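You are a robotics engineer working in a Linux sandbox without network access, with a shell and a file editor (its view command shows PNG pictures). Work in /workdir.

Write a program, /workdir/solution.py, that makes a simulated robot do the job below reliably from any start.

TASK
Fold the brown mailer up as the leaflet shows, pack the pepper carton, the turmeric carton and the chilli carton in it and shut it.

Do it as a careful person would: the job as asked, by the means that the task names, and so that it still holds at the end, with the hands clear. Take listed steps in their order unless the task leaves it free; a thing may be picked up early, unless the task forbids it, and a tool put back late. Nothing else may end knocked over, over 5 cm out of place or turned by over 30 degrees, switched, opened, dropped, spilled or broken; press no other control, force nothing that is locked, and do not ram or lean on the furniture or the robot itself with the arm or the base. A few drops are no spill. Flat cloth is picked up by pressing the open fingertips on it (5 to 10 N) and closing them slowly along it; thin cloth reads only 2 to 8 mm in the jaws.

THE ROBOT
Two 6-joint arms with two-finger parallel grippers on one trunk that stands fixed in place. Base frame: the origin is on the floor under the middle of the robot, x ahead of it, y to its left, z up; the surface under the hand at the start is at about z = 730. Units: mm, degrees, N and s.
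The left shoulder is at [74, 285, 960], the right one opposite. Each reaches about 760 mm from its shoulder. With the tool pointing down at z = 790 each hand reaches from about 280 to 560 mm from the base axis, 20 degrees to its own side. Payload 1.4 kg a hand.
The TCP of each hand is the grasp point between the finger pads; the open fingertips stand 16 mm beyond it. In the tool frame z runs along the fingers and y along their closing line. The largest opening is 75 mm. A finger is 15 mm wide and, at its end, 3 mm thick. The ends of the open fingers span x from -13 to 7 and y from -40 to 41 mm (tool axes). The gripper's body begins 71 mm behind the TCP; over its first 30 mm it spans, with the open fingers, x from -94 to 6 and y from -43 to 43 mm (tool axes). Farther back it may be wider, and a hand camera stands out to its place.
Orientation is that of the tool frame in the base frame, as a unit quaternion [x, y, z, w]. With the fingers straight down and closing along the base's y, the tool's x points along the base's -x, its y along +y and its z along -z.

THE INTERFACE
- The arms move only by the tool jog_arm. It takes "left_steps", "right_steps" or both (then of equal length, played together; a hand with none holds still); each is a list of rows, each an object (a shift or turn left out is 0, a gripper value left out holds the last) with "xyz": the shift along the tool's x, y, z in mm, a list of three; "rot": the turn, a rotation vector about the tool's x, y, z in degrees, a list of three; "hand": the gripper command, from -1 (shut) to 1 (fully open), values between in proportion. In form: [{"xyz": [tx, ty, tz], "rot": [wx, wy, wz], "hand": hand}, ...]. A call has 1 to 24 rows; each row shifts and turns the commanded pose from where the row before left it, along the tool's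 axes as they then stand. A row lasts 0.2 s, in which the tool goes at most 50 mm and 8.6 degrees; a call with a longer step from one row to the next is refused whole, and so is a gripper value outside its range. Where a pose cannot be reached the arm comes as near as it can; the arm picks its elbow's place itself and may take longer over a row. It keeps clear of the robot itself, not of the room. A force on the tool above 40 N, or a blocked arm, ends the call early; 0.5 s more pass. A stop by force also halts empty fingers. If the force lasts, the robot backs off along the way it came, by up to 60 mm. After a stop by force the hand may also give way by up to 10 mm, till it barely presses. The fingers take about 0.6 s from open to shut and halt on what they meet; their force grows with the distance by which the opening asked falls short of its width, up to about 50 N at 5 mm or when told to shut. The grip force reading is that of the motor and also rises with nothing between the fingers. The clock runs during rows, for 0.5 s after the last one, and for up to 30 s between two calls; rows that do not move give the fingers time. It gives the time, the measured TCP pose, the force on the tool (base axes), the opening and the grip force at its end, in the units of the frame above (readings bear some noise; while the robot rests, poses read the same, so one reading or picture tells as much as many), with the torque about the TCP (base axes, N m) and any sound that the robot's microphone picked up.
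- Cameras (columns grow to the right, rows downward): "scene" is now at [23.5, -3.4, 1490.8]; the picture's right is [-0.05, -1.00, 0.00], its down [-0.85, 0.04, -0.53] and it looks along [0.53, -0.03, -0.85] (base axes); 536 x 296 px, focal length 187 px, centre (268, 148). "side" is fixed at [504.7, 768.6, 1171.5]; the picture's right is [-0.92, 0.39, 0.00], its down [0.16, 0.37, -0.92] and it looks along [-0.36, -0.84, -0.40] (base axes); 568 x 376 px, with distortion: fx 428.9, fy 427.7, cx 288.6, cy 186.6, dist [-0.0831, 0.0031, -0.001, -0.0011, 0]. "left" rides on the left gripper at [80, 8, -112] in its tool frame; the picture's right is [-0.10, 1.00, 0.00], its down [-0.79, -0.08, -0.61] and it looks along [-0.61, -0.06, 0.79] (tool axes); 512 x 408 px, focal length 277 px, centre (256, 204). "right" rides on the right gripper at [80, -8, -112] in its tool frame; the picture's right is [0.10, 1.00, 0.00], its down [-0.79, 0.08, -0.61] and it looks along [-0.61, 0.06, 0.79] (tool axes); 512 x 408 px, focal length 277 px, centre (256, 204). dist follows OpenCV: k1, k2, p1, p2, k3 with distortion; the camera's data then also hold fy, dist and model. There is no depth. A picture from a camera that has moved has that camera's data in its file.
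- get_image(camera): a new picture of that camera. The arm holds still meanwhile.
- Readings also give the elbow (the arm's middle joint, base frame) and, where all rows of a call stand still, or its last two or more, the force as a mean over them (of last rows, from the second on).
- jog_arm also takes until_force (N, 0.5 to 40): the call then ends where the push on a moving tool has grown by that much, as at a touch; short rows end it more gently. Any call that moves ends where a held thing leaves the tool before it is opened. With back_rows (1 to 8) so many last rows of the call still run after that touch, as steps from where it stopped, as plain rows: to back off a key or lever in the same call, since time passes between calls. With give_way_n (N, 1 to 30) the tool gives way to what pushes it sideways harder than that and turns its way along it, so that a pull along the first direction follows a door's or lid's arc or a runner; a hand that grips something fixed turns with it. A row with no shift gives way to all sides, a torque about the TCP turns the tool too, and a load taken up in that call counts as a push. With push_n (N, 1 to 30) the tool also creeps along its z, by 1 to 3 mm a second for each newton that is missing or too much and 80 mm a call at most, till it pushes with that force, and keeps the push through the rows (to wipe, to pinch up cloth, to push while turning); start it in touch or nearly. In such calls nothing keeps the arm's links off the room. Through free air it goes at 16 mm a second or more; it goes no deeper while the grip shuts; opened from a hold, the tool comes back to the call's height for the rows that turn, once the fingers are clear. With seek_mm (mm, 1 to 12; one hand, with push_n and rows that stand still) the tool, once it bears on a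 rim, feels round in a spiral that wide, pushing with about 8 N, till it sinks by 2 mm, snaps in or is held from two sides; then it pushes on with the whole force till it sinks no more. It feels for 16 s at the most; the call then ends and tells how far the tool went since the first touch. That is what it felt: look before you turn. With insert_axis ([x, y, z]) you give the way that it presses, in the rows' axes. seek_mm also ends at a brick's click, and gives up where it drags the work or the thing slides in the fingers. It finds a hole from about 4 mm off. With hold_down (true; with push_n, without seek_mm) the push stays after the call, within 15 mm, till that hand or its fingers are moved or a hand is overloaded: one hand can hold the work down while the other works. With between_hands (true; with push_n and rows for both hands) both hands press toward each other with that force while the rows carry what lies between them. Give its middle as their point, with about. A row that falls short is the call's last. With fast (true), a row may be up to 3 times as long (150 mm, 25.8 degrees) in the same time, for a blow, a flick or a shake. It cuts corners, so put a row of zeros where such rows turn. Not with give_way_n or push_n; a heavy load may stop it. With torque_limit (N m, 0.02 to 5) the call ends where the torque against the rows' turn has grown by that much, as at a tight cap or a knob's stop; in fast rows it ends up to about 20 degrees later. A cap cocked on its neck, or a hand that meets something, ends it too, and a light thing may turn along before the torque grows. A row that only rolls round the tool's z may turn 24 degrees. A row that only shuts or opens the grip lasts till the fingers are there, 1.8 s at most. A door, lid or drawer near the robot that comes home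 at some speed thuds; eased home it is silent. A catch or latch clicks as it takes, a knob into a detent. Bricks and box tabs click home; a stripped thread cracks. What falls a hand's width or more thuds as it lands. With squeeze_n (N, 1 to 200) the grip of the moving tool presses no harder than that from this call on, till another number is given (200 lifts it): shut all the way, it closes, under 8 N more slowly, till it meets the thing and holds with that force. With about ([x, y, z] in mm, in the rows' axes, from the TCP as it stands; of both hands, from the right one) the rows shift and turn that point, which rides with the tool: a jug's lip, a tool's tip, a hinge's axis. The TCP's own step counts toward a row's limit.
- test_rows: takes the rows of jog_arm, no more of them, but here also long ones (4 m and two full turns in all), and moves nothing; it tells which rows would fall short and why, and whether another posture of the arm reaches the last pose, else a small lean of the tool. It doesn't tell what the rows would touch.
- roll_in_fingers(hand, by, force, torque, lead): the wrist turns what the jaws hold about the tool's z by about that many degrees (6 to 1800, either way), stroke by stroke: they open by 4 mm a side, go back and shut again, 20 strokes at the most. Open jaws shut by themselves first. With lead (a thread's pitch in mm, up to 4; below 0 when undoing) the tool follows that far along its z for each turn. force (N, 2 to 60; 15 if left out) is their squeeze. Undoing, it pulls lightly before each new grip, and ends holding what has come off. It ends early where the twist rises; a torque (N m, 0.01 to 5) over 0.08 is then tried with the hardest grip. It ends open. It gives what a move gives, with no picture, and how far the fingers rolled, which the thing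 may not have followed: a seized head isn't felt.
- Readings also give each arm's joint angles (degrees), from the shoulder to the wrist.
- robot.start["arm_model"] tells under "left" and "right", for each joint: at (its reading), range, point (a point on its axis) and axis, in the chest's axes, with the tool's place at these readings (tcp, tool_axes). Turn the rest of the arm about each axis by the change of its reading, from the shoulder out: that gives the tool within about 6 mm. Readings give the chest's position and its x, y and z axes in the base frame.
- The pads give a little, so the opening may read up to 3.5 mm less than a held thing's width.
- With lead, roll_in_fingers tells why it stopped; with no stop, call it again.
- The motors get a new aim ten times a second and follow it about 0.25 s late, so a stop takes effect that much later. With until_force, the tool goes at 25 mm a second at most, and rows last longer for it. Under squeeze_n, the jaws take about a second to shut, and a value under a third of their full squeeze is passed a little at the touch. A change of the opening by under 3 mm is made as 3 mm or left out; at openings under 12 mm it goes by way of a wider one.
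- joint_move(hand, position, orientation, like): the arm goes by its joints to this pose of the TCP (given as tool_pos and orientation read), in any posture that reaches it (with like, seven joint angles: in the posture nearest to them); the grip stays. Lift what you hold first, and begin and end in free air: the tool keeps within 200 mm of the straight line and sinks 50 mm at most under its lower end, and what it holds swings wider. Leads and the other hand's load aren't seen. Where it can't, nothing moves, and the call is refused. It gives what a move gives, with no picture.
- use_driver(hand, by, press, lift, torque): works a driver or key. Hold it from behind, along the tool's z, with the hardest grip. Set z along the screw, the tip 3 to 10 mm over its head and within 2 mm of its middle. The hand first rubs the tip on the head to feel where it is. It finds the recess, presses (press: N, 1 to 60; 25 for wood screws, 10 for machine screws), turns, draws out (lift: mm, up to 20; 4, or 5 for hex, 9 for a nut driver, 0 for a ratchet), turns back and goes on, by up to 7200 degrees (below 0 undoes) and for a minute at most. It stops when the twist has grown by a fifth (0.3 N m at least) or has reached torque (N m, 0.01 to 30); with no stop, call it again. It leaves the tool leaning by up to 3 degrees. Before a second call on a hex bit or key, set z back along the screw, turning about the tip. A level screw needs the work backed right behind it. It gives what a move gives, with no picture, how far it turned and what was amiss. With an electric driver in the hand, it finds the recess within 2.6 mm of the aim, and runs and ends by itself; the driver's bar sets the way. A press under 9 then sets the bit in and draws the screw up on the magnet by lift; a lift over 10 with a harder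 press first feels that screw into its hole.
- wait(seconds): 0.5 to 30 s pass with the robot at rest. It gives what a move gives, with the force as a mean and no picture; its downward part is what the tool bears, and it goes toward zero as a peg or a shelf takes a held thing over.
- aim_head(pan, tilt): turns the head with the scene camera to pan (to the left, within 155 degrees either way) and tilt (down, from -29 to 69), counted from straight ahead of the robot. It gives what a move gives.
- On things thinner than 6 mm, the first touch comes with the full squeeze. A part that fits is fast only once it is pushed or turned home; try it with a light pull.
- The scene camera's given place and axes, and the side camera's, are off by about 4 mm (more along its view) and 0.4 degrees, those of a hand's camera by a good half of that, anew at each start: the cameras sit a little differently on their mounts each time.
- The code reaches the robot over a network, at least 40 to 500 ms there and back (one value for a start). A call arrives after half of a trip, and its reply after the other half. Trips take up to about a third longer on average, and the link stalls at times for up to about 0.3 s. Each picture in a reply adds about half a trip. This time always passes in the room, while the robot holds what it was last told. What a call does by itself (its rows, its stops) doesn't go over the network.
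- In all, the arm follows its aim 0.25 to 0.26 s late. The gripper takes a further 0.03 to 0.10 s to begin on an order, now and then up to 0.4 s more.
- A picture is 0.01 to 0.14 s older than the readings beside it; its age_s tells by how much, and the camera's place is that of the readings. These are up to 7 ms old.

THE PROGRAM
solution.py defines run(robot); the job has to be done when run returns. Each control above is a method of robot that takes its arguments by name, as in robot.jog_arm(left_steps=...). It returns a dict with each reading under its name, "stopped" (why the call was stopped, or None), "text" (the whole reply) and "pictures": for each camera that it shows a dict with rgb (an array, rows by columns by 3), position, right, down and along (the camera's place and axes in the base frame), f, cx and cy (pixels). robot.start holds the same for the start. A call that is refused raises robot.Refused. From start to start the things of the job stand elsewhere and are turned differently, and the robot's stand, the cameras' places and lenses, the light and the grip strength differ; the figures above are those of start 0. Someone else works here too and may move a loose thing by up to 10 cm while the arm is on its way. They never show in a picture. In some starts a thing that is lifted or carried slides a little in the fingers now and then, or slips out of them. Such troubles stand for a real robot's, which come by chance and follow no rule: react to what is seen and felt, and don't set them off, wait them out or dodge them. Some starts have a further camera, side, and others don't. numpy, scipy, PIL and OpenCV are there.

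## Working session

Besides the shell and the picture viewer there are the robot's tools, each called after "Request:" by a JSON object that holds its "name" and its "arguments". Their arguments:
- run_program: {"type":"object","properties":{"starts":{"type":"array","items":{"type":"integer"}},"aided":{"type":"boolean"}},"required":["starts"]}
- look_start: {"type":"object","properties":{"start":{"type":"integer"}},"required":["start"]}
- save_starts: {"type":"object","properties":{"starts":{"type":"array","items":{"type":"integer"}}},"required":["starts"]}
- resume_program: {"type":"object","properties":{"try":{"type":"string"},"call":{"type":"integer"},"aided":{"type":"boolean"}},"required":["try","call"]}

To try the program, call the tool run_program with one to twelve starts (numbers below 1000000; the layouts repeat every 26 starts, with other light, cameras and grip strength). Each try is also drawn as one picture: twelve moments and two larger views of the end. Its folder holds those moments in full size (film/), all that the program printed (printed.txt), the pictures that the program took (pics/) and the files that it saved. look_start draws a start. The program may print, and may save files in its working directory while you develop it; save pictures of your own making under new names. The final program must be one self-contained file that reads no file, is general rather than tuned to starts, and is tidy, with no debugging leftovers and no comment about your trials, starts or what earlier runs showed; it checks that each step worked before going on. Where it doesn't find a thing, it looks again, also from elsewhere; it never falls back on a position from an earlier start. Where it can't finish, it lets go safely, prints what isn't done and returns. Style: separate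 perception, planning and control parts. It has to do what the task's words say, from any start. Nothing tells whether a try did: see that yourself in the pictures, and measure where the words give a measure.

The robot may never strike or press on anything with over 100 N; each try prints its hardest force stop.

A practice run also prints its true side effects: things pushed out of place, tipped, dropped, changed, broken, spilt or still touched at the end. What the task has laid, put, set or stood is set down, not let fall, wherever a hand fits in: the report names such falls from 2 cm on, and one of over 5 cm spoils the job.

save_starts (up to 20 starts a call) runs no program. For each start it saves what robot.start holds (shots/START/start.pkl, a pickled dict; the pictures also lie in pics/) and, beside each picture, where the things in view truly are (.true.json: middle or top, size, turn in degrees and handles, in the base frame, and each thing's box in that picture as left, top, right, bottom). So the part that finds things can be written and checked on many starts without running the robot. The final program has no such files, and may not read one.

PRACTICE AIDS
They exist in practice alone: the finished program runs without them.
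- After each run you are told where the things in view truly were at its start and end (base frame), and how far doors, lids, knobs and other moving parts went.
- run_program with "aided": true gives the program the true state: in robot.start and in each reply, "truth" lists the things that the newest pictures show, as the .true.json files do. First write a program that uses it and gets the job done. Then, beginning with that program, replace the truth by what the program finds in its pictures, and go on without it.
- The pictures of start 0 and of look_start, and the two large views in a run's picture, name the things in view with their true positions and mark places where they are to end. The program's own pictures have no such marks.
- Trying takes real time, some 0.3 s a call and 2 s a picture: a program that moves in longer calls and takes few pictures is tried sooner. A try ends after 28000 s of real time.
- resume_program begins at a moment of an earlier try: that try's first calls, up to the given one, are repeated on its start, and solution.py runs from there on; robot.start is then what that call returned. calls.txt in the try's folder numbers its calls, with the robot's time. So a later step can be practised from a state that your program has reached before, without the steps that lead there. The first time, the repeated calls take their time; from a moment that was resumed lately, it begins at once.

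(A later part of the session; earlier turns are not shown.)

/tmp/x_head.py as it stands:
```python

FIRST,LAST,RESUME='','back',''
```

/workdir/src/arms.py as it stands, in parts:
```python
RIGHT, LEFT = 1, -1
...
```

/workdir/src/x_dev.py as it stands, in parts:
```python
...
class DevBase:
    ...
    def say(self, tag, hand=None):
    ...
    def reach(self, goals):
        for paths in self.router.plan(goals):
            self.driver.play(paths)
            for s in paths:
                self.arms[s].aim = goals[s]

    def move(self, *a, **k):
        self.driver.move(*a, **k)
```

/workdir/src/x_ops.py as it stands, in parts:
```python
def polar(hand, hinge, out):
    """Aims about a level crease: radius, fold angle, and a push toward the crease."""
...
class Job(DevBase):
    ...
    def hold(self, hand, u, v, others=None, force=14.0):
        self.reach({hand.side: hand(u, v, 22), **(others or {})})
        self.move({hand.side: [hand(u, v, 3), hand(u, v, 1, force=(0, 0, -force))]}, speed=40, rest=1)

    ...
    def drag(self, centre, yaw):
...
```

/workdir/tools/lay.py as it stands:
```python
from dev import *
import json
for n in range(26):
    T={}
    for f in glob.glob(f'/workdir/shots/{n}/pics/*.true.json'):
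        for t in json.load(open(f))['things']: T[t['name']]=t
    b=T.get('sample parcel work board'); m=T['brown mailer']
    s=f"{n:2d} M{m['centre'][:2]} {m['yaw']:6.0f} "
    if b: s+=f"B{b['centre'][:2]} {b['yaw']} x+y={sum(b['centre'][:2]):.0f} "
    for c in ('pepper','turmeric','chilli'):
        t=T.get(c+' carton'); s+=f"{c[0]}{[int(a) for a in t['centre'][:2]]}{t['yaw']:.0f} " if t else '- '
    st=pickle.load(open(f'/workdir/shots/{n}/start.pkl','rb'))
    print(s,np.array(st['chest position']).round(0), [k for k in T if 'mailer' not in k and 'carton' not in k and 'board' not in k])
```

```bash
cd /workdir && cat src/x_dev.py src/x_ops.py src/x_steps.py src/x_run.py tools/x.sh tools/mock.py tools/last.sh
```

```text
import pickle
np.set_printoptions(suppress=True, precision=1, linewidth=160)
CAL = {LEFT: ([-0.13, 0.64, -0.32, 2.27, 0.74, -3.17], [0.35, -0.25, 0.13], [10.4, -2.19, 1.8]),
       RIGHT: ([-0.37, 2.29, -0.03, 1.31, -3.17, -2.6], [-0.01, -2.23, -0.36], [5.12, -7.22, -1.0])}
TRUE_NAMES = {'front wall': 'front', 'back wall': 'back', 'lid': 'lid', 'tuck flap': 'tuck', 'lid flap': 'tuck', 'tuck': 'tuck'}
for _s in ('left', 'right'):
    for _a, _b in (('front ear', 'fear'), ('back ear', 'bear'), ('lid wing', 'wing'), ('outer wall', 'outer'), ('wall top', 'top'), ('inner wall', 'inner')):
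        TRUE_NAMES[f'{_s} {_a}'] = _b + _s[0].upper()


class Spy:
    """Wraps the robot: logs calls and keeps the newest truth."""
    def __init__(self, robot):
        self.robot, self.start, self.Refused = robot, robot.start, robot.Refused
        self.things, self.log, self.last = {}, [], robot.start
        self.see(robot.start)

    def see(self, r):
        for t in r.get('truth') or []:
            self.things[t['name']] = t
        self.fresh = {t['name'] for t in r.get('truth') or []}

    def __getattr__(self, name):
        def call(**k):
            r = getattr(self.robot, name)(**k)
            self.see(r)
            if 'time' in r: self.last = r
            snd = [l for l in r['text'].split('\n') if 'sound' in l or 'heard' in l or 'microphone' in l]
            if snd: print('   SOUND', snd)
            self.log.append(dict(call=name, args=k, reply={a: b for a, b in r.items() if a != 'text'}))
            return r
        return call

    def angles(self):
        return {TRUE_NAMES.get(n[13:], n[13:]): t['now'] for n, t in self.things.items() if 'now' in t}

    def mailer(self):
        t = self.things['brown mailer']
        return pose(rot(Z, t['yaw']), [t['centre'][0], t['centre'][1], 741.0])


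class DevBase:
    def __init__(self, robot):
        self.spy = Spy(robot)
        self.mock = type(robot).__name__ == 'Mock'
        self.driver = Driver(self.spy)
        self.arms = self.driver.arms
        self.world = World()
        self.router = Router(self.arms, self.world)
        self.shown = {}
        for s, arm in self.arms.items():
            arm.offsets = np.array(CAL[s][0])
            arm.mount = pose(np.eye(3), arm.kin.base) @ pose(from_rotvec(CAL[s][1]), CAL[s][2]) @ pose(np.eye(3), -arm.kin.base)
            arm.forget()
        if self.mock:
            robot.attach(self)
        self.look(first=True)

    def look(self, first=False, cam=None):
        if self.mock and not first:
            return
        if cam:
            self.spy.get_image(camera=cam)
        self.world.mailer = self.spy.mailer()
        self.world.angles.update({n: a for n, a in self.spy.angles().items() if first or any(TRUE_NAMES.get(f[13:]) == n for f in self.spy.fresh)})
        for n, t in self.spy.things.items():
            if n.endswith('carton'):
                self.world.cartons[n.split()[0]] = pose(rot(Z, t['yaw']), t['centre'])

    def shot(self, cam='side'):
        self.spy.get_image(camera=cam)

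    def say(self, tag, hand=None):
        if self.mock:
            return self.spy.robot.mark(tag)
        ang = {n: a for n, a in self.spy.angles().items() if abs(a - self.shown.get(n, 0)) > 0.6}
        self.shown.update(ang)
        t = self.spy.things['brown mailer']
        s = f"#{len(self.spy.log)} {self.spy.last['time']:.0f}s {tag} M{t['centre'][0]:.0f},{t['centre'][1]:.0f},{t['yaw']:.0f}" + (f" tilt{t['tilt']}" if t['tilt'] else '')
        s += ' ' + ' '.join(f'{n}={a:.0f}' for n, a in ang.items())
        for h in ([] if hand is None else hand if isinstance(hand, list) else [hand]):
            arm = self.arms[h.side]
            s += f" |{arm.name[0]} {h.local(arm.where())} F{(h.frame[:3, :3].T @ arm.force * [h.side, 1, 1]).round(0)}"
        print(s)

    def save(self):
        pickle.dump({'log': self.spy.log, 'start': self.spy.start}, open('log.pkl', 'wb'))

    def reach(self, goals):
        for paths in self.router.plan(goals):
            self.driver.play(paths)
            for s in paths:
                self.arms[s].aim = goals[s]

    def move(self, *a, **k):
        self.driver.move(*a, **k)


def polar(hand, hinge, out):
    """Aims about a level crease: radius, fold angle, and a push toward the crease."""
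    hinge, out = np.array([*hinge, 0.0]), np.array([*out, 0.0])

    def at(radius, angle, push=0.0, lift=0.0, down=0.0, **style):
        ray = out * np.cos(np.radians(angle)) + Z * np.sin(np.radians(angle))
        return hand(*(hinge + radius * ray + lift * Z), force=-push * ray - down * Z, **style)
    return at


class Job(DevBase):
    def hand(self, side, **style):
        return Hand(self.world.mailer, side, **style)

    def hold(self, hand, u, v, others=None, force=14.0):
        self.reach({hand.side: hand(u, v, 22), **(others or {})})
        self.move({hand.side: [hand(u, v, 3), hand(u, v, 1, force=(0, 0, -force))]}, speed=40, rest=1)

    def lift(self, side, height=25):
        self.move({side: self.arms[side].aim.moved(height * Z)})

    def drag(self, centre, yaw):
        M = self.world.mailer
        turn = wrap(yaw - np.degrees(np.arctan2(M[1, 0], M[0, 0])))
        shift = np.array([*centre, M[2, 3]]) - M[:3, 3]
        frames = [pose(rot(Z, turn * t) @ M[:3, :3], M[:3, 3] + shift * t) for t in np.linspace(0, 1, 7)]
        at = lambda F, s, z, **k: Hand(F, s, camera=-70, lean=(0, -6), tip=(7, 0, 16))(108, 0, z, **k)
        self.reach({s: at(M, s, 22) for s in self.arms})
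        ways = {}
        for s in self.arms:
            ways[s] = [at(M, s, 3), at(M, s, 1, force=(0, 0, -8))]
            for F0, F1 in zip(frames, frames[1:]):
                aim = at(F1, s, 1, force=(0, 0, -8))
                ways[s].append(replace(aim, force=aim.force + 3 * unit(aim.point - at(F0, s, 1).point)))
        self.move(ways, speed=40, rest=2)
        self.say('dragged', [Hand(frames[-1], s) for s in self.arms])
        self.move({s: at(frames[-1], s, 25) for s in self.arms})
        self.world.mailer = frames[-1]
        self.look()

    def flip(self, name, hand, at, radius, angle=70):
        for push in (5.0, 8.0):
            self.flip_once(name, hand, at, radius, angle, push)
            if self.world.angles[name] > 10:
                return
        raise Trouble('no flip')

    def flip_once(self, name, hand, at, radius, angle, push):
        self.reach({hand.side: at(radius + 7, 0, lift=20)})
        self.move({hand.side: [at(radius + 7, 0, lift=3), at(radius + 7, 0, lift=-4)]}, speed=40, rest=1)
        z = hand.local(self.arms[hand.side].where())[2]
        self.say('touch', hand)
        self.move({hand.side: [at(radius + 7, 0, lift=z, down=1), at(radius, 0, lift=z, push=push, down=2)]}, speed=25, rest=1)
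        self.say('edge', hand)
        self.move({hand.side: [at(radius, a, lift=(z + 1) * np.cos(np.radians(a)) - 1, push=push) for a in np.linspace(0, angle, 11)[1:]]}, speed=35)
        self.world.angles[name] = angle
        self.say('flipped', hand)
        self.move({hand.side: at(radius + 25, angle - 15)})
        self.world.angles[name] = angle / 2
        self.look(cam=hand.side == RIGHT and 'right' or 'left')
        self.say('let go', hand)

    def flip_front(self):
        holder = self.hand(LEFT, lean=(25, 15), camera=-70, tip=(0, 0, 16))
        hand = self.hand(RIGHT, lean=(14, 4), camera=10, tip=(7, -3, 16))
        at = polar(hand, (26, -46), (0, -1))
        self.hold(holder, 12, -15, {RIGHT: at(59, 0, lift=20)})
        self.say('hold', holder)
        self.flip('front', hand, at, 52, 60)
        self.lift(LEFT)

    def flip_wing(self):
        holder = self.hand(LEFT, lean=(26, -22), camera=-85, tip=(7, 0, 16))
        hand = self.hand(RIGHT, lean=(-4, -15), camera=-100, tip=(7, 3, 16))
        at = polar(hand, (77, 146), (1, 0))
        self.hold(holder, -15, 140, {RIGHT: at(51, 0, lift=20)})
        self.say('hold', holder)
        self.flip('wingR', hand, at, 44, 55)
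        self.lift(LEFT)

    def fold_back(self):
        A = self.world.angles
        holder = self.hand(LEFT, lean=(12, -41), camera=-10, tip=(0, 0, 16))
        hand = self.hand(RIGHT, lean=(52, 0), camera=-90, tip=(2, 0, 16))
        at = polar(hand, (66, 46), (0, 1))
        self.hold(holder, 5, -21, {RIGHT: hand(138, 145, 22)})
        self.say('hold', holder)
        self.move({RIGHT: [hand(135, 145, 5), hand(98, 145, 4)]}, speed=50)
        self.say('under', hand)
        self.move({RIGHT: [hand(70, 143, 14), at(66, 18)]}, speed=40)
        A['back'] = 25
        self.say('lifted', hand)
        self.move({RIGHT: [at(66, a, lean=(52, a / 8)) for a in (30, 45, 60, 75)]})
        A['back'] = 80
        self.say('b80', hand)
        if not self.mock: self.shot()
        upper = [at(40, a, lean=(52, 10)) for a in (80, 95, 110)] + [at(40, 128, lean=(45, 8))]
        self.move({RIGHT: upper})
        A['back'] = 135
        self.say('b135', hand)
        if not self.mock: self.shot()
        self.move({LEFT: [holder(7, -26, 14), holder(25, -70, 60, lean=(15, -35)), holder(175, -50, 70, lean=(10, -10))]}, speed=120)
        self.say('unheld', [hand, holder])
        lower = [at(40, 140, lean=(30, 5)), at(40, 152, lean=(15, 0)), at(40, 163, lean=(12, 0))]
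        self.move({RIGHT: lower}, rest=1)
        A['back'] = 165
        self.say('b165', hand)
        if not self.mock: self.shot()
        self.move({RIGHT: lower[-2::-1] + upper[::-1] + [at(40, 60, lean=(52, 10)), hand(135, 75, 45, lean=(52, 10))]}, speed=100)
        A['back'] = 90
        self.say('back free', hand)
        self.look()

    def fold_front(self):
        A = self.world.angles
        holder = self.hand(LEFT, lean=(38, -14), camera=0, tip=(7, 0, 16))
        hand = self.hand(RIGHT, lean=(25, -22), camera=20, tip=(3, 0, 16))
        at = polar(hand, (35, -46), (0, -1))
        self.hold(holder, 25, 20, {RIGHT: hand(35, -112, 20)})
        self.say('hold', holder)
        way = [hand(35, -104, 6), at(46, 8), at(42, 25), at(38, 45), at(37, 65), at(37, 85)]
        self.move({RIGHT: way})
        A['front'] = 92
        self.say('f90', hand)
        more = [at(38, 105), at(38, 125), at(38, 145, lean=(20, -18)), at(38, 163, lean=(15, -14))]
        self.move({RIGHT: more}, rest=1)
        A['front'] = 165
        self.say('f165', hand)
        if not self.mock: self.shot()
        self.move({RIGHT: more[-2::-1] + [at(37, 85), at(45, 50)]}, speed=100)
        A['front'] = 90
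        self.say('front free', hand)
        self.lift(LEFT)
        self.look()


STEPS = [('drag', lambda j: j.drag((392, 15), -90)), ('flip_front', Job.flip_front), ('flip_wing', Job.flip_wing),
         ('back', Job.fold_back), ('front', Job.fold_front), ('ears', None)]


def checkpoint(job, name):
    if not job.mock:
        state = dict(arms={s: (a.command, a.aim.__dict__, a.sent_opening, a.mount, a.offsets) for s, a in job.arms.items()}, world=job.world.__dict__,
                     things=job.spy.things, calls=job.before + len(job.spy.log), model=job.spy.start['arm_model'])
        pickle.dump(state, open(f'cp_{name}.pkl', 'wb'))
        print('== checkpoint', name, state['calls'])


def run(robot):
    state = pickle.loads(bytes.fromhex(RESUME)) if RESUME else None
    if state:
        robot.start.setdefault('arm_model', state['model'])
        robot.start['truth'] = list(state['things'].values())
    job = Job(robot)
    job.before = 0
    if state:
        job.before = state['calls']
        job.world.__dict__.update(state['world'])
        for s, (command, aim, opening, mount, offsets) in state['arms'].items():
            a = job.arms[s]
            a.command, a.aim, a.sent_opening, a.mount, a.offsets = command, Aim(**aim), opening, mount, offsets
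            if job.mock:
                robot.T[a.name], robot.w[a.name] = command, opening
    names = [n for n, _ in STEPS]
    try:
        for name, step in STEPS[names.index(FIRST) if FIRST else 0:names.index(LAST) + 1 if LAST else None]:
            checkpoint(job, name)
            if job.mock: print('==', name)
            step(job)
        checkpoint(job, names[names.index(LAST) + 1] if LAST and LAST != names[-1] else 'end')
    except Trouble as t:
        print('TROUBLE', t)
        job.say('trouble')
    job.shot()
    job.save()
#!/bin/bash
# x.sh FIRST LAST [run number to resume from]
cd /workdir
python3 - "$@" > /tmp/x_head.py <<'P'
import sys,glob,pickle
first,last=[a if a!='-' else '' for a in sys.argv[1:3]]
res=''
if len(sys.argv)>3:
    f=glob.glob(f'/workdir/runs/{int(sys.argv[3]):03d}_*/cp_{first}.pkl')[0]; res=open(f,'rb').read().hex()
    print('resume',f.split('/')[3],'call',pickle.load(open(f,'rb'))['calls'],file=sys.stderr)
print(f'\nFIRST,LAST,RESUME={first!r},{last!r},{res!r}')
P
tools/mk.sh src/x_dev.py src/x_ops.py src/x_steps.py /tmp/x_head.py src/x_run.py
# kinematic mock: plays solution.py, reports clearances at each mark and draws them
import sys,os,copy,pickle,json,glob,time
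sys.path.insert(0,'/workdir/tools')
import numpy as np, geo
from dev import tile
G={'__name__':'sol'}; exec(compile(open('/workdir/solution.py').read(),'solution.py','exec'),G); globals().update({k:v for k,v in G.items() if not k.startswith('__')})
NAMES=[f'f{i}' for i in range(6) for s in 'ab']+['body','motor','cam','rod','j5','l4','j4','fore']
class Mock:
    class Refused(Exception): pass
    def __init__(s,n=1):
        s.start=pickle.load(open(f'/workdir/shots/{n}/start.pkl','rb'))
        T={}
        for f in glob.glob(f'/workdir/shots/{n}/pics/*.true.json'):
            for t in json.load(open(f))['things']: T[t['name']]=t
        s.truth=s.start['truth']=list(T.values())
        s.T={h:pose(Rot.from_quat(s.start[h+'_orientation']).as_matrix(),s.start[h+'_tool_pos']) for h in ('left','right')}
        s.w={h:75 for h in s.T}; s.t=0; s.n=0; s.worst={}; s.ims=[]; s.tags=[]
    def attach(s,job): s.job=job
    def low(s,k,v,info):
        if k not in s.worst or v<s.worst[k][0]: s.worst[k]=(v,info)
    def check(s):
        S={}
        for a in s.job.arms.values():
            q=a.kin.ik(s.T[a.name]); S[a.name]=so=a.solids(q,s.w[a.name]); p,r=so.beads()
            room=np.minimum(q-a.kin.limits[:,0],a.kin.limits[:,1]-q); room[2]-=20
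            s.low(a.name[0]+'m',room.min(),f'j{room.argmin()+1}')
            s.low(a.name[0]+'plat',(PLATFORM.distances(p)-r).min(),'')
            nf=Solids(so.frames[10:],so.halves[10:],so.radii[10:]).beads(); s.low(a.name[0]+'floor',(nf[0][:,2]-nf[1]).min()-740,'')
        p,r=S['left'].beads(); d=S['right'].distances(p)-r; s.low('arms',d.min(),NAMES[d.min(1).argmin()]); s.S=S
    def mark(s,tag):
        s.check(); w=s.job.world; fr=panel_frames(w.angles); out=''
        for h,so in s.S.items():
            hits=[]
            for n,p in PANEL_POINTS.items():
                P=apply(w.mailer@fr[n],p); P=P[P[:,2]>745]
                if len(P):
                    d=so.distances(P).min(1)
                    if d.min()<7: hits.append(f'{n}:{NAMES[d.argmin()]}:{d.min():.0f}')
            if hits: out+=f' {h[0]}[{" ".join(hits)}]'
        lim={'m':8,'plat':20,'floor':12,'arms':22}
        bad=' '.join(f'{k}={v[0]:.0f}{v[1]}' for k,v in s.worst.items() if v[0]<lim[k if k=='arms' else k[1:]])
        print(f'{s.n:3d} {s.t:4.0f}s {tag:14s}',out,'  !!'+bad if bad else ''); s.worst={}
        if any(tag.startswith(a) for a in sys.argv[1:]):
            hands={a.name:(a.pose_at(a.kin.ik(s.T[a.name])),s.w[a.name]) for a in s.job.arms.values()}
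            for eye in json.loads(os.environ.get('EYES','[[60,-520,330],[520,160,300]]')):
                s.ims.append(geo.scene(w.mailer,w.angles,hands,eye,tag,620,size=(480,400)))
    def reply(s):
        s.n+=1
        r=dict(time=s.t,stopped=None,text='',truth=s.truth)
        for h in s.T:
            r[h+'_tool_pos']=s.T[h][:3,3].tolist(); r[h+'_orientation']=Rot.from_matrix(s.T[h][:3,:3]).as_quat().tolist()
            r[h+'_contact_force']=[0,0,4.]; r[h+'_gripper_width']=s.w[h]; r[h+'_grasp_force']=0
        return r
    def jog_arm(s,left_steps=None,right_steps=None,**k):
        S={h:v for h,v in (('left',left_steps),('right',right_steps)) if v}
        for i in range(len(next(iter(S.values())))):
            for h,v in S.items():
                assert np.linalg.norm(v[i]['xyz'])<=50 and np.linalg.norm(v[i]['rot'])<=8.6
                s.T[h]=s.T[h]@pose(from_rotvec(v[i].get('rot',[0,0,0])),v[i].get('xyz',[0,0,0]))
                if 'hand' in v[i]: s.w[h]=(v[i]['hand']+1)*37.5
            s.t+=.2; s.check()
        s.t+=.9
        return s.reply()
    def joint_move(s,hand,position,orientation,**k):
        s.T[hand]=pose(Rot.from_quat(orientation).as_matrix(),position); s.t+=1.5; return s.reply()
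    def wait(s,seconds): s.t+=seconds; return s.reply()
    def aim_head(s,**k): return s.reply()
    def get_image(s,camera): s.n+=1; return dict(stopped=None,text='',truth=s.truth,pictures={camera:None})
os.chdir('/tmp'); m=Mock(int(os.environ.get('START',1)))
try: G['run'](m)
finally:
    if m.ims: tile(m.ims,4,'m')
print('time',round(m.t))
#!/bin/bash
# prints the last run's output and tiles its last n pictures
cd /workdir; date; d=$(ls -d runs/* | tail -1); echo $d; [ -n "$4" ] && cut -c1-220 $d/printed.txt | tail -$4; tail -1 $d/calls.txt; python3 tools/up.py v/a.png ${2:-1.2} ${3:-3} $(ls $d/pics/*.png | grep -v /000_ | tail -${1:-6})
```

View /workdir/start0/pics/000_side.png

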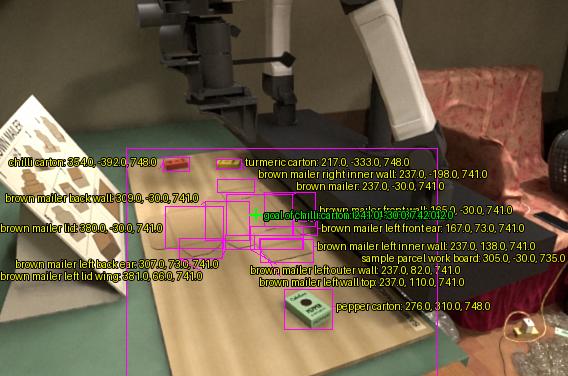

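```bash
cd /workdir && ls runs/009_start1 runs/009_start1/film runs/011_start1 && cat runs/009_start1/printed.txt | cut -c1-200 | head -80; cat runs/011_start1/printed.txt | cut -c1-200; python3 tools/lay.py; cat shots/1/pics/000_scene.true.json | head -c 5000
```

```text
runs/009_start1:
calls.txt
film
film.png
log.pkl
pics
printed.txt
solution.py

runs/009_start1/film:
00_0s.png
01_5s.png
02_20s.png
03_25s.png
04_31s.png
05_38s.png
06_57s.png
07_63s.png
08_69s.png
09_74s.png
10_91s.png
11_91s.png

runs/011_start1:
calls.txt
cp_drag.pkl
cp_flip_front.pkl
film
film.png
log.pkl
pics
printed.txt
solution.py
5 press M[401.0, 5.0, 741.0] -45.0 t0 {} tip[-0.3  0.1 -0.7] F[-2.8 -0.1  7.6]
8 drag M[376.0, -19.0, 741.0] -45.0 t0 {} tip[ -0.  -41.9   0.5] F[2.  4.1 8.9]
time: 8.2
left_tool_pos: [365.9, -34.9, 762.1]
left_orientation: [-0.402, 0.915, -0.02, 0.015]
left_contact_force: [1.3, 3.6, 8.6]
left_mean force: [4.31, 1.49, 8.86]
left_moment: [0.24, 0.13, -0.13]
left_gripper_width: 75.0
left_grasp_force: 0.1
left_joint angles: [42.3, 50.0, 0.0, 84.0, 43.2, 90.7
10 up M[375.0, -20.0, 741.0] -45.0 t0 {} tip[  0.3 -50.4  25.6] F[ 0.4 -0.1 -0.9]
16 L M[375.0, -20.0, 741.0] -45.0 t0 {} tip[-0.7  7.6 -2. ] F[-7.9  4.4 19.9]
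20 down M[375.0, -21.0, 741.0] -45.0 t0 {} tip[  30.5 -114.6   -6.6] F[-0.8  0.3  1.6]
22 under M[375.0, -21.0, 741.0] -45.0 t0 {} tip[ 28.9 -98.6 -11.9] F[  3.6 -13.4  16. ]
25 arc30 M[375.0, -21.0, 741.0] -45.0 t0 {'fw': 22.7} tip[ 29.4 -94.4   9.9] F[ 1.6 -4.4 -3.9]
27  back M[375.0, -21.0, 741.0] -45.0 t0 {'fw': 3.7} tip[ 29.4 -98.7  -8. ] F[ 0.1 -3.5  2.6]
31 arc60 M[375.0, -21.0, 741.0] -45.0 t0 {'fw': 35.1} tip[ 29.6 -88.6  19.7] F[ 3.7 -8.6  0.2]
33  back M[375.0, -21.0, 741.0] -45.0 t0 {'fw': 3.7} tip[ 29.4 -98.6  -8.1] F[ 1.6 -5.8  3.7]
38 arc90 M[375.0, -21.0, 741.0] -45.0 t0 {'fw': 77.7} tip[ 27.8 -57.9  31.9] F[-0.6 -5.7  1.5]
41  back M[376.0, -22.0, 741.0] -45.0 t0 {'fw': 40.0} tip[ 30.6 -84.   12.9] F[-0.5 -0.9  1.5]
46 arc115 M[376.0, -22.0, 741.0] -45.0 t0 {'fw': 114.6} tip[ 28.  -36.4  32. ] F[-0.1 -4.9  2.1]
49  back M[376.0, -22.0, 741.0] -45.0 t0 {'fw': 59.0} tip[ 31.  -73.8  28.7] F[-0.1  0.6  1.5]
51  back M[376.0, -22.0, 741.0] -45.0 t0 {'fw': 59.0} tip[ 30.3 -85.8   3.6] F[-0.8 -0.2  1.6]
59 arc140 M[376.0, -22.0, 741.0] -45.0 t0 {'fw': 142.2, 'rfe': -8.6, 'lfe': -8.6} tip[ 27.9 -21.5  22.3] F[ 0.7 -7.1  5.8]
61  back M[376.0, -22.0, 741.0] -45.0 t0 {'fw': 76.9, 'rfe': -0.8, 'lfe': -0.8} tip[ 30.2 -60.8  34.9] F[ 0.2  2.2 -2. ]
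63  back M[376.0, -22.0, 741.0] -45.0 t0 {'fw': 75.0, 'rfe': -0.8, 'lfe': -0.8} tip[ 30.6 -80.9  18.4] F[-0.8  0.8  2. ]
71 arc165 M[376.0, -23.0, 741.0] -45.0 t0 {'fw': 164.1, 'rfe': -75.2, 'lfe': -75.2} tip[ 27.9 -12.8  10.4] F[  4.  -13.7  17.6]
74  back M[376.0, -23.0, 741.0] -45.0 t0 {'fw': 104.5, 'rfe': -38.4, 'lfe': -38.4} tip[ 30.6 -43.2  35.9] F[ 0.6  1.9 -2.6]
76  back M[376.0, -23.0, 741.0] -45.0 t0 {'fw': 90.9, 'rfe': -38.4, 'lfe': -38.4} tip[ 30.4 -69.7  30. ] F[-0.4  1.2 -1.3]
80 w3 M[376.0, -23.0, 741.0] -45.0 t0 {'fw': 90.9, 'rfe': -38.4, 'lfe': -38.4}
91 w13 M[376.0, -23.0, 741.0] -45.0 t0 {'fw': 90.9, 'rfe': -38.4, 'lfe': -38.4}
== checkpoint drag 0
#2 8s dragged M388,12,-78  |r [107.1   6.4  -0.3] F[-1.  5.  7.] |l [109.4  -7.    1.1] F[ 1. -5.  7.]
== checkpoint flip_front 3
#6 18s hold M388,12,-79  |l [ 14.  -16.1  -0.3] F[ 2.  0. 16.]
#8 20s touch M388,12,-79  |r [  27.6 -105.1   -1.7] F[ 2. -3.  4.]
#9 22s edge M388,12,-79  |r [ 26.9 -95.5  -0.3] F[ 1. -6.  2.]
#10 25s flipped M388,12,-79 front=1 |r [ 26.  -64.8  42.7] F[ 1. -4.  1.]
#12 27s let go M388,12,-79  |r [  27.9 -100.8   53.8] F[-2.  3. -1.]
#14 30s touch M388,12,-79  |r [  27.9 -104.5   -2.1] F[ 1. -0.  6.]
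#15 32s edge M388,12,-79 front=2 |r [ 27.7 -94.7   0.8] F[ 1. -9.  0.]
#16 35s flipped M388,12,-79 front=0 |r [ 26.  -60.1  42.1] F[ 2. -3. -0.]
#18 37s let go M388,12,-79  |r [ 27.3 -99.7  53.7] F[-1.  3. -1.]
TROUBLE no flip
#18 37s trouble M388,12,-79 
 0 M[237.0, -30.0]    -90 B[305.0, -30.0] -90.0 x+y=275 p[276, 310]-164 t[217, -333]-117 c[354, -392]95  [ -0.  -0. 960.] []
 1 M[401.0, 5.0]    -45 p[256, 248]-132 t[552, -187]-11 c[677, -146]-64  [  0.   0. 960.] []
 2 M[472.0, -66.0]    -45 p[385, 172]-72 t[704, -135]-22 c[714, -325]-17  [  0.  -0. 960.] []
 3 M[472.0, -66.0]    -45 B[520.0, -18.0] -45.0 x+y=502 p[310, 218]-2 t[591, -317]116 c[670, -124]160  [  0.   0. 960.] []
 4 M[472.0, -66.0]    -45 p[397, 173]-70 t[610, -318]28 c[689, -200]-80  [ -0.  -0. 960.] []
 5 M[441.0, 36.0]    -25 B[520.0, 53.0] -45.0 x+y=573 p[313, 301]-17 t[615, -208]-98 c[750, -226]1  [ -0.  -0. 960.] []
 6 M[472.0, 5.0]    -45 B[520.0, 53.0] -45.0 x+y=573 p[269, 75]-117 t[670, -270]139 c[755, -199]-151  [  0.  -0. 960.] []
 7 M[401.0, -66.0]    -45 B[449.0, -18.0] -45.0 x+y=431 p[216, 96]106 t[538, -317]134 c[593, -133]124  [ -0.  -0. 960.] []
 8 M[472.0, 5.0]    -45 B[520.0, 53.0] -45.0 x+y=573 p[339, 243]-136 t[742, -218]161 c[639, -236]69  [  0.   0. 960.] []
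 9 M[472.0, 5.0]    -45 B[520.0, 53.0] -45.0 x+y=573 p[313, 271]-69 t[637, -268]-89 c[715, -231]35  [ -0.   0. 960.] []
10 M[400.0, 29.0]   -171 B[449.0, -18.0] -45.0 x+y=431 p[184, 120]-130 t[544, -255]122 c[629, -329]107  [ -0.   0. 960.] []
11 M[435.0, -63.0]    -46 p[272, 220]31 t[694, -294]-10 c[658, -108]100  [ -0.  -0. 960.] []
12 M[401.0, 5.0]    -45 B[449.0, 53.0] -45.0 x+y=502 p[269, 255]-87 t[562, -238]147 c[467, -187]124  [ -0.   0. 960.] []
13 M[401.0, -66.0]    -45 B[449.0, -18.0] -45.0 x+y=431 p[216, 7]-156 t[617, -248]51 c[595, -140]114  [  0.  -0. 960.] []
14 M[432.0, -94.0]    -18 B[438.0, -10.0] -45.0 x+y=428 p[230, 196]140 t[706, -233]90 c[591, -336]142  [ -0.  -0. 960.] []
15 M[366.0, -30.0]    -45 p[209, 223]76 t[601, -270]161 c[641, -203]-148  [ -0.  -0. 960.] []
16 M[401.0, 5.0]    -45 B[449.0, 53.0] -45.0 x+y=502 p[242, 271]150 t[604, -281]-44 c[632, -90]-102  [ -0.   0. 960.] []
17 M[348.0, -14.0]    -45 B[365.0, 63.0] -45.0 x+y=428 p[234, 255]75 t[630, -144]52 c[526, -233]124  [ -0.  -0. 960.] []
18 M[499.0, -104.0]    -47 B[487.0, 8.0] -45.0 x+y=495 p[331, 228]-5 t[676, -260]-31 c[768, -223]61  [  0.  -0. 960.] []
19 M[401.0, -66.0]    -45 p[339, 158]103 t[580, -308]59 c[676, -245]-128  [  0.   0. 960.] []
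20 M[453.0, 17.0]    -45 B[501.0, 65.0] -45.0 x+y=566 p[248, 286]-171 t[707, -219]-176 c[738, -125]-68  [  0.   0. 960.] []
21 M[409.0, -74.0]    -45 B[457.0, -26.0] -45.0 x+y=431 p[229, 222]46 t[668, -263]-64 c[479, -267]117  [ -0.   0. 960.] []
22 M[472.0, 5.0]    -45 B[520.0, 53.0] -45.0 x+y=573 p[330, 288]-161 t[609, -233]159 c[763, -155]-72  [  0.  -0. 960.] []
23 M[472.0, -66.0]    -45 B[520.0, -18.0] -45.0 x+y=502 p[371, 169]134 t[725, -185]-118 c[712, -289]156  [  0.   0. 960.] []
24 M[436.0, -30.0]    -45 B[484.0, 18.0] -45.0 x+y=502 p[238, 180]-33 t[572, -260]92 c[666, -293]81  [ -0.   0. 960.] []
25 M[401.0, 5.0]    -45 B[449.0, 53.0] -45.0 x+y=502 p[210, 288]-141 t[602, -138]123 c[713, -145]73  [  0.  -0. 960.] []
{"time_s": 0.0, "things": [{"name": "brown mailer", "centre": [401.0, 5.0, 741.0], "size": [171.0, 92.0, 2.0], "yaw": -45.0, "tilt": 0, "foot_top_z": [740.0, 742.0], "box": [254, 138, 300, 178]}, {"name": "pepper carton", "centre": [256.0, 248.0, 748.0], "size": [40.0, 62.0, 17.0], "yaw": -132.0, "tilt": 0, "foot_top_z": [740.0, 757.0], "box": [200, 176, 220, 195]}, {"name": "brown mailer inside", "top": [404.0, 8.0, 742.0], "size": [132.0, 66.0], "yaw": -45.0}, {"name": "turmeric carton", "centre": [552.0, -187.0, 748.0], "size": [40.0, 62.0, 17.0], "yaw": -11.0, "tilt": 0, "foot_top_z": [740.0, 757.0]}, {"name": "chilli carton", "centre": [677.0, -146.0, 748.0], "size": [40.0, 62.0, 17.0], "yaw": -64.0, "tilt": 0, "foot_top_z": [740.0, 757.0], "box": [307, 100, 321, 110]}, {"name": "brown mailer front wall", "centre": [350.0, -46.0, 741.0], "moves": "turns", "axis": [-0.71, 0.71, 0.0], "pivot": [368.0, -28.0, 741.0], "now": 0.0, "shut_open": [90.0, 0.0], "box": [270, 153, 309, 188]}, {"name": "brown mailer right front ear", "centre": [424.0, -117.0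, 741.0], "handles": [[437.0, -125.0, 741.0]], "moves": "turns", "axis": [-0.71, -0.71, 0.0], "pivot": [409.0, -105.0, 741.0], "now": -0.0, "shut_open": [90.0, 0.0], "box": [301, 148, 313, 162]}, {"name": "brown mailer left inner wall", "centre": [282.0, 124.0, 741.0], "handles": [[269.0, 136.0, 741.0]], "moves": "turns", "axis": [0.71, 0.71, 0.0], "pivot": [300.0, 106.0, 741.0], "now": -0.0, "shut_open": [90.0, 0.0], "box": [233, 171, 256, 195]}, {"name": "brown mailer left wall top", "centre": [302.0, 104.0, 741.0], "moves": "turns", "axis": [0.71, 0.71, 0.0], "pivot": [303.0, 102.0, 741.0], "now": -0.0, "shut_open": [90.0, 0.0]}, {"name": "brown mailer left outer wall", "centre": [322.0, 84.0, 741.0], "moves": "turns", "axis": [0.71, 0.71, 0.0], "pivot": [340.0, 66.0, 741.0], "now": 0.0, "shut_open": [90.0, 0.0], "box": [243, 162, 269, 187]}, {"name": "brown mailer left back ear", "centre": [378.0, 128.0, 741.0], "handles": [[365.0, 135.0, 741.0]], "moves": "turns", "axis": [0.71, 0.71, 0.0], "pivot": [393.0, 115.0, 741.0], "now": 0.0, "shut_open": [90.0, 0.0], "box": [241, 153, 254, 167]}, {"name": "brown mailer left front ear", "centre": [278.0, 28.0, 741.0], "handles": [[271.0, 41.0, 741.0]], "moves": "turns", "axis": [0.71, 0.71, 0.0], "pivot": [291.0, 13.0, 741.0], "now": -0.0, "shut_open": [90.0, 0.0], "box": [262, 178, 278, 192]}, {"name": "brown mailer left lid wing", "centre": [434.0, 175.0, 741.0], "handles": [[429.0, 193.0, 741.0]], "moves": "turns", "axis": [0.71, 0.71, 0.0], "pivot": [447.0, 160.0, 741.0], "now": 0.0, "shut_open": [90.0, 0.0], "box": [229, 138, 247, 153]}, {"name": "brown mailer right outer wall", "centre": [480.0, -74.0, 741.0], "moves": "turns", "axis": [-0.71, -0.71, 0.0], "pivot": [462.0, -56.0, 741.0], "now": 0.0, "shut_open": [90.0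, 0.0], "box": [286, 132, 309, 153]}, {"name": "brown mailer right wall top", "centre": [500.0, -94.0, 741.0], "moves": "turns", "axis": [-0.71, -0.71, 0.0], "pivot": [498.0, -92.0, 741.0], "now": -0.0, "shut_open": [90.0, 0.0]}, {"name": "brown mailer back wall", "centre": [452.0, 56.0, 741.0], "moves": "turns", "axis": [0.71, -0.71, 0.0], "pivot": [433.0, 38.0, 741.0], "now": -0.0, "shut_open": [90.0, 0.0], "box": [246, 131, 285, 161]}]}
```

```bash
cd /workdir && cat tools/mk.sh && cat > src/x_steps.py <<'E'


def edge_tests(j):
    holder = j.hand(LEFT, lean=(35, 15), camera=-70, tip=(0, 0, 16))
    styles = {
        'pad4': dict(lean=(12, -4), camera=0, tip=(7, 37.5, 16), opening=75),
        'pad4f': dict(lean=(3, -4), camera=0, tip=(7, 37.5, 16), opening=75),
        'pad15': dict(lean=(12, -15), camera=0, tip=(7, 20, 16), opening=40),
        'xs0': dict(lean=(8, 0), camera=55, tip=(7, -3, 16)),
        'xs5': dict(lean=(8, -6), camera=55, tip=(7, -3, 16)),
    }
    first = True
    for name, down, push, speed in [('pad4', 15, 4, 60), ('pad4', 3, 4, 60), ('pad4', 15, 8, 60), ('pad4', 25, 6, 120), ('pad4f', 15, 6, 60), ('pad15', 15, 6, 60),
                                    ('xs0', 15, 5, 60), ('xs5', 15, 5, 60), ('xs0', 25, 8, 120)]:
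        hand = j.hand(RIGHT, **styles[name])
        at = polar(hand, (55, -46), (0, -1))
        if first:
            j.hold(holder, 0, -5, {RIGHT: at(59, 0, lift=20)}, force=20)
            first = False
        else:
            j.reach({RIGHT: at(59, 0, lift=14)})
        r = 52
        j.move({RIGHT: [at(r + 6, 0, lift=3), at(r + 6, 0, lift=-1, down=3), at(r, 0, lift=-1, down=3, push=push + 2), at(r, 0, lift=-1, down=down, push=push)]}, speed=40, rest=1)
        j.say(f'{name} {down} {push} {speed} edge', hand)
        j.move({RIGHT: [at(r, a, lift=-1, push=push) for a in (0, 10, 20, 30)]}, speed=speed)
        j.say('   arc', hand)
        j.move({RIGHT: at(r + 12, 12)}, speed=100)


STEPS = [('drag', lambda j: j.drag((392, 15), -90)), ('flip_front', edge_tests), ('end', None)]
E
tools/x.sh flip_front flip_front 11 && python3 tools/mock.py
```

```text
#!/bin/bash
cd /workdir; cat src/kin.py src/blank.py src/solid.py src/arms.py src/world.py src/route.py "$@" > solution.py; python3 -c "import ast;ast.parse(open('/workdir/solution.py').read())"; date
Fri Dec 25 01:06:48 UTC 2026
== flip_front
  3    9s pad4 15 4 60 edge    !!arms=13f5
  4   10s    arc            !!arms=17f4
  7   15s pad4 3 4 60 edge    !!arms=17f4
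  8   17s    arc            !!arms=18f4
 11   22s pad4 15 8 60 edge    !!arms=14f4
 12   24s    arc            !!arms=16f4
 15   29s pad4 25 6 120 edge    !!arms=15f4
 16   31s    arc            !!arms=16f4
 19   36s pad4f 15 6 60 edge    !!arms=-1f5
 20   38s    arc            !!arms=1f5
 23   43s pad15 15 6 60 edge    !!arms=13f4
 24   45s    arc          
 27   52s xs0 15 5 60 edge  
 28   54s    arc          
 31   59s xs5 15 5 60 edge    !!rplat=15
 32   60s    arc          
 35   66s xs0 25 8 120 edge    !!rplat=12
 36   67s    arc          
time 69resume 011_start1 call 3
```

```bash
cd /workdir && sed -i 's/holder = j.hand(LEFT, lean=(35, 15)/holder = j.hand(LEFT, lean=(42, 15)/; s/j.hold(holder, 0, -5,/j.hold(holder, 0, 5,/; s/lean=(3, -4)/lean=(6, -4)/' src/x_steps.py && tools/x.sh flip_front flip_front 11 && python3 tools/mock.py
```

```text
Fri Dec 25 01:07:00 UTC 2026
== flip_front
  3    8s pad4 15 4 60 edge    !!lfloor=12
  4   10s    arc            !!lfloor=12
  7   15s pad4 3 4 60 edge    !!lfloor=12
  8   16s    arc            !!lfloor=12
 11   21s pad4 15 8 60 edge    !!lfloor=12
 12   23s    arc            !!lfloor=12
 15   28s pad4 25 6 120 edge    !!lfloor=12
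 16   30s    arc            !!lfloor=12
 19   35s pad4f 15 6 60 edge    !!lfloor=12 arms=17f4
 20   37s    arc            !!lfloor=12 arms=18f4
 23   43s pad15 15 6 60 edge    !!lfloor=12
 24   44s    arc            !!lfloor=12
 27   51s xs0 15 5 60 edge    !!lfloor=12
 28   53s    arc            !!lfloor=12
 31   58s xs5 15 5 60 edge    !!rplat=15 lfloor=12
 32   60s    arc            !!lfloor=12
 35   65s xs0 25 8 120 edge    !!rplat=12 lfloor=12
 36   67s    arc            !!lfloor=12
time 68resume 011_start1 call 3
```

Request:
{"name": "resume_program", "arguments": {"try": "011_start1", "call": 3, "aided": true}}

```text
start 1: the program ran to its end; ended at 76 s after 38 calls; force stops 0; side effects: parcel is still touched; picture: runs/012_start1/film.png
truly, at the start (base frame, mm): brown mailer middle [401.0, 5.0, 741.0], turned -45.0 degrees; pepper carton middle [256.0, 248.0, 748.0], turned -132.0 degrees; brown mailer inside top [404.0, 8.0, 742.0], turned -45.0 degrees; turmeric carton middle [552.0, -187.0, 748.0], turned -11.0 degrees; chilli carton middle [677.0, -146.0, 748.0], turned -64.0 degrees; brown mailer front wall middle [350.0, -46.0, 741.0], turned to 0.0 degrees (shut 90.0, open 0.0); brown mailer right front ear middle [424.0, -117.0, 741.0], turned to -0.0 degrees (shut 90.0, open 0.0); brown mailer left inner wall middle [282.0, 124.0, 741.0], turned to -0.0 degrees (shut 90.0, open 0.0); brown mailer left wall top middle [302.0, 104.0, 741.0], turned to -0.0 degrees (shut 90.0, open 0.0); brown mailer left outer wall middle [322.0, 84.0, 741.0], turned to 0.0 degrees (shut 90.0, open 0.0); brown mailer left back ear middle [378.0, 128.0, 741.0], turned to 0.0 degrees (shut 90.0, open 0.0); brown mailer left front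 ear middle [278.0, 28.0, 741.0], turned to -0.0 degrees (shut 90.0, open 0.0); brown mailer left lid wing middle [434.0, 175.0, 741.0], turned to 0.0 degrees (shut 90.0, open 0.0); brown mailer right outer wall middle [480.0, -74.0, 741.0], turned to 0.0 degrees (shut 90.0, open 0.0); brown mailer right wall top middle [500.0, -94.0, 741.0], turned to -0.0 degrees (shut 90.0, open 0.0); brown mailer back wall middle [452.0, 56.0, 741.0], turned to -0.0 degrees (shut 90.0, open 0.0)
truly, at the end (base frame, mm): brown mailer middle [388.0, 12.0, 741.0], turned -78.0 degrees; pepper carton middle [256.0, 248.0, 748.0], turned -132.0 degrees; brown mailer inside top [392.0, 13.0, 742.0], turned -78.0 degrees; turmeric carton middle [552.0, -187.0, 748.0], turned -11.0 degrees; chilli carton middle [677.0, -146.0, 748.0], turned -64.0 degrees; sample parcel work board middle [449.0, 53.0, 735.0], turned -45.0 degrees; brown mailer back wall middle [459.0, 26.0, 741.0], turned to 0.0 degrees (shut 90.0, open 0.0); brown mailer right front ear middle [341.0, -103.0, 741.0], turned to 0.1 degrees (shut 90.0, open 0.0); brown mailer front wall middle [318.0, -3.0, 741.0], turned to 0.0 degrees (shut 90.0, open 0.0); brown mailer left outer wall middle [366.0, 121.0, 741.0], turned to 0.1 degrees (shut 90.0, open 0.0); brown mailer left back ear middle [436.0, 127.0, 741.0], turned to 0.1 degrees (shut 90.0, open 0.0); brown mailer left front ear middle [299.0, 98.0, 741.0], turned to 0.1 degrees (shut 90.0, open 0.0); brown mailer right outer wall middle [411.0, -98.0, 741.0], turned to 0.1 degrees (shut 90.0, open 0.0); brown mailer left wall top middle [360.0, 149.0, 741.0], turned to 0.3 degrees (shut 90.0, open 0.0); brown mailer right back ear middle [478.0, -75.0, 741.0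], turned to 0.1 degrees (shut 90.0, open 0.0); brown mailer lid middle [528.0, 41.0, 741.0], turned to -0.0 degrees (shut 90.0, open 0.0)
truly, parts that move: brown mailer front wall turns from 90 (shut) to 0 (open) degrees: 0 at the start, 0 to 1.3 on the way, 0 at the end; brown mailer right front ear turns from 90 (shut) to 0 (open) degrees: -0 at the start, -0 to 0.1 on the way, 0.1 at the end; brown mailer left inner wall turns from 90 (shut) to 0 (open) degrees: -0 at the start, -0 to -0 on the way, -0 at the end; brown mailer left wall top turns from 90 (shut) to 0 (open) degrees: -0 at the start, -0 to 0.3 on the way, 0.3 at the end; brown mailer left outer wall turns from 90 (shut) to 0 (open) degrees: 0 at the start, 0 to 0.1 on the way, 0.1 at the end; brown mailer left back ear turns from 90 (shut) to 0 (open) degrees: 0 at the start, 0 to 0.1 on the way, 0.1 at the end; brown mailer left front ear turns from 90 (shut) to 0 (open) degrees: -0 at the start, -0 to 0.1 on the way, 0.1 at the end; brown mailer left lid wing turns from 90 (shut) to 0 (open) degrees: 0 at the start, 0 to 0 on the way, 0 at the end
== checkpoint flip_front 3
#3 17s pad4 15 4 60 edge M388,12,-79  |r [ 57.2 -97.4  -3.3] F[-2. -1.  9.]
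#4 19s    arc M388,12,-79  |r [ 51.9 -81.   24.7] F[ 1. -2. -1.]
#7 24s pad4 3 4 60 edge M388,12,-79  |r [ 55.8 -96.9  -1.6] F[ 1. -3.  3.]
#8 25s    arc M388,12,-79 front=1 |r [ 51.9 -80.3  22.7] F[-0.  0. -2.]
#11 30s pad4 15 8 60 edge M389,12,-78 front=0 |r [ 57.5 -95.5  -2.5] F[-0. -5.  5.]
#12 32s    arc M389,12,-78  |r [ 50.9 -71.1  25.4] F[-1. -0. -2.]
#15 37s pad4 25 6 120 edge M389,12,-78  |r [ 59.8 -96.8  -4.2] F[ 1. -2. 19.]
#16 39s    arc M389,12,-78 front=1 |r [ 51.2 -73.4  24.8] F[-2.  2. -2.]
#19 44s pad4f 15 6 60 edge M389,12,-78 front=0 |r [ 56.5 -95.9  -2.4] F[ 0. -4.  9.]
#20 46s    arc M389,12,-78 front=1 |r [ 50.6 -74.1  24.1] F[-2.  1. -2.]
#23 51s pad15 15 6 60 edge M389,12,-78 front=0 |r [ 55.6 -96.4  -2. ] F[ 2. -5. 10.]
#24 53s    arc M389,12,-78  |r [ 51.3 -78.8  27.6] F[-1.  1. -1.]
#27 59s xs0 15 5 60 edge M389,12,-78  |r [ 56.8 -96.9  -5. ] F[ 2. -1.  1.]
#28 61s    arc M389,12,-78  |r [ 50.7 -81.   26.4] F[ 0. -0. -1.]
#31 66s xs5 15 5 60 edge M389,12,-78  |r [ 55.2 -95.5   0.2] F[ 1. -6. 14.]
#32 68s    arc M389,12,-78  |r [ 52.7 -81.6  27.7] F[-0. -2. -2.]
#35 73s xs0 25 8 120 edge M389,12,-78  |r [ 51.5 -82.4  -0.2] F[-2.  0. 14.]
#36 74s    arc M389,12,-78  |r [ 50.9 -73.8  28.9] F[-1.  1. -2.]
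== checkpoint end 40
```

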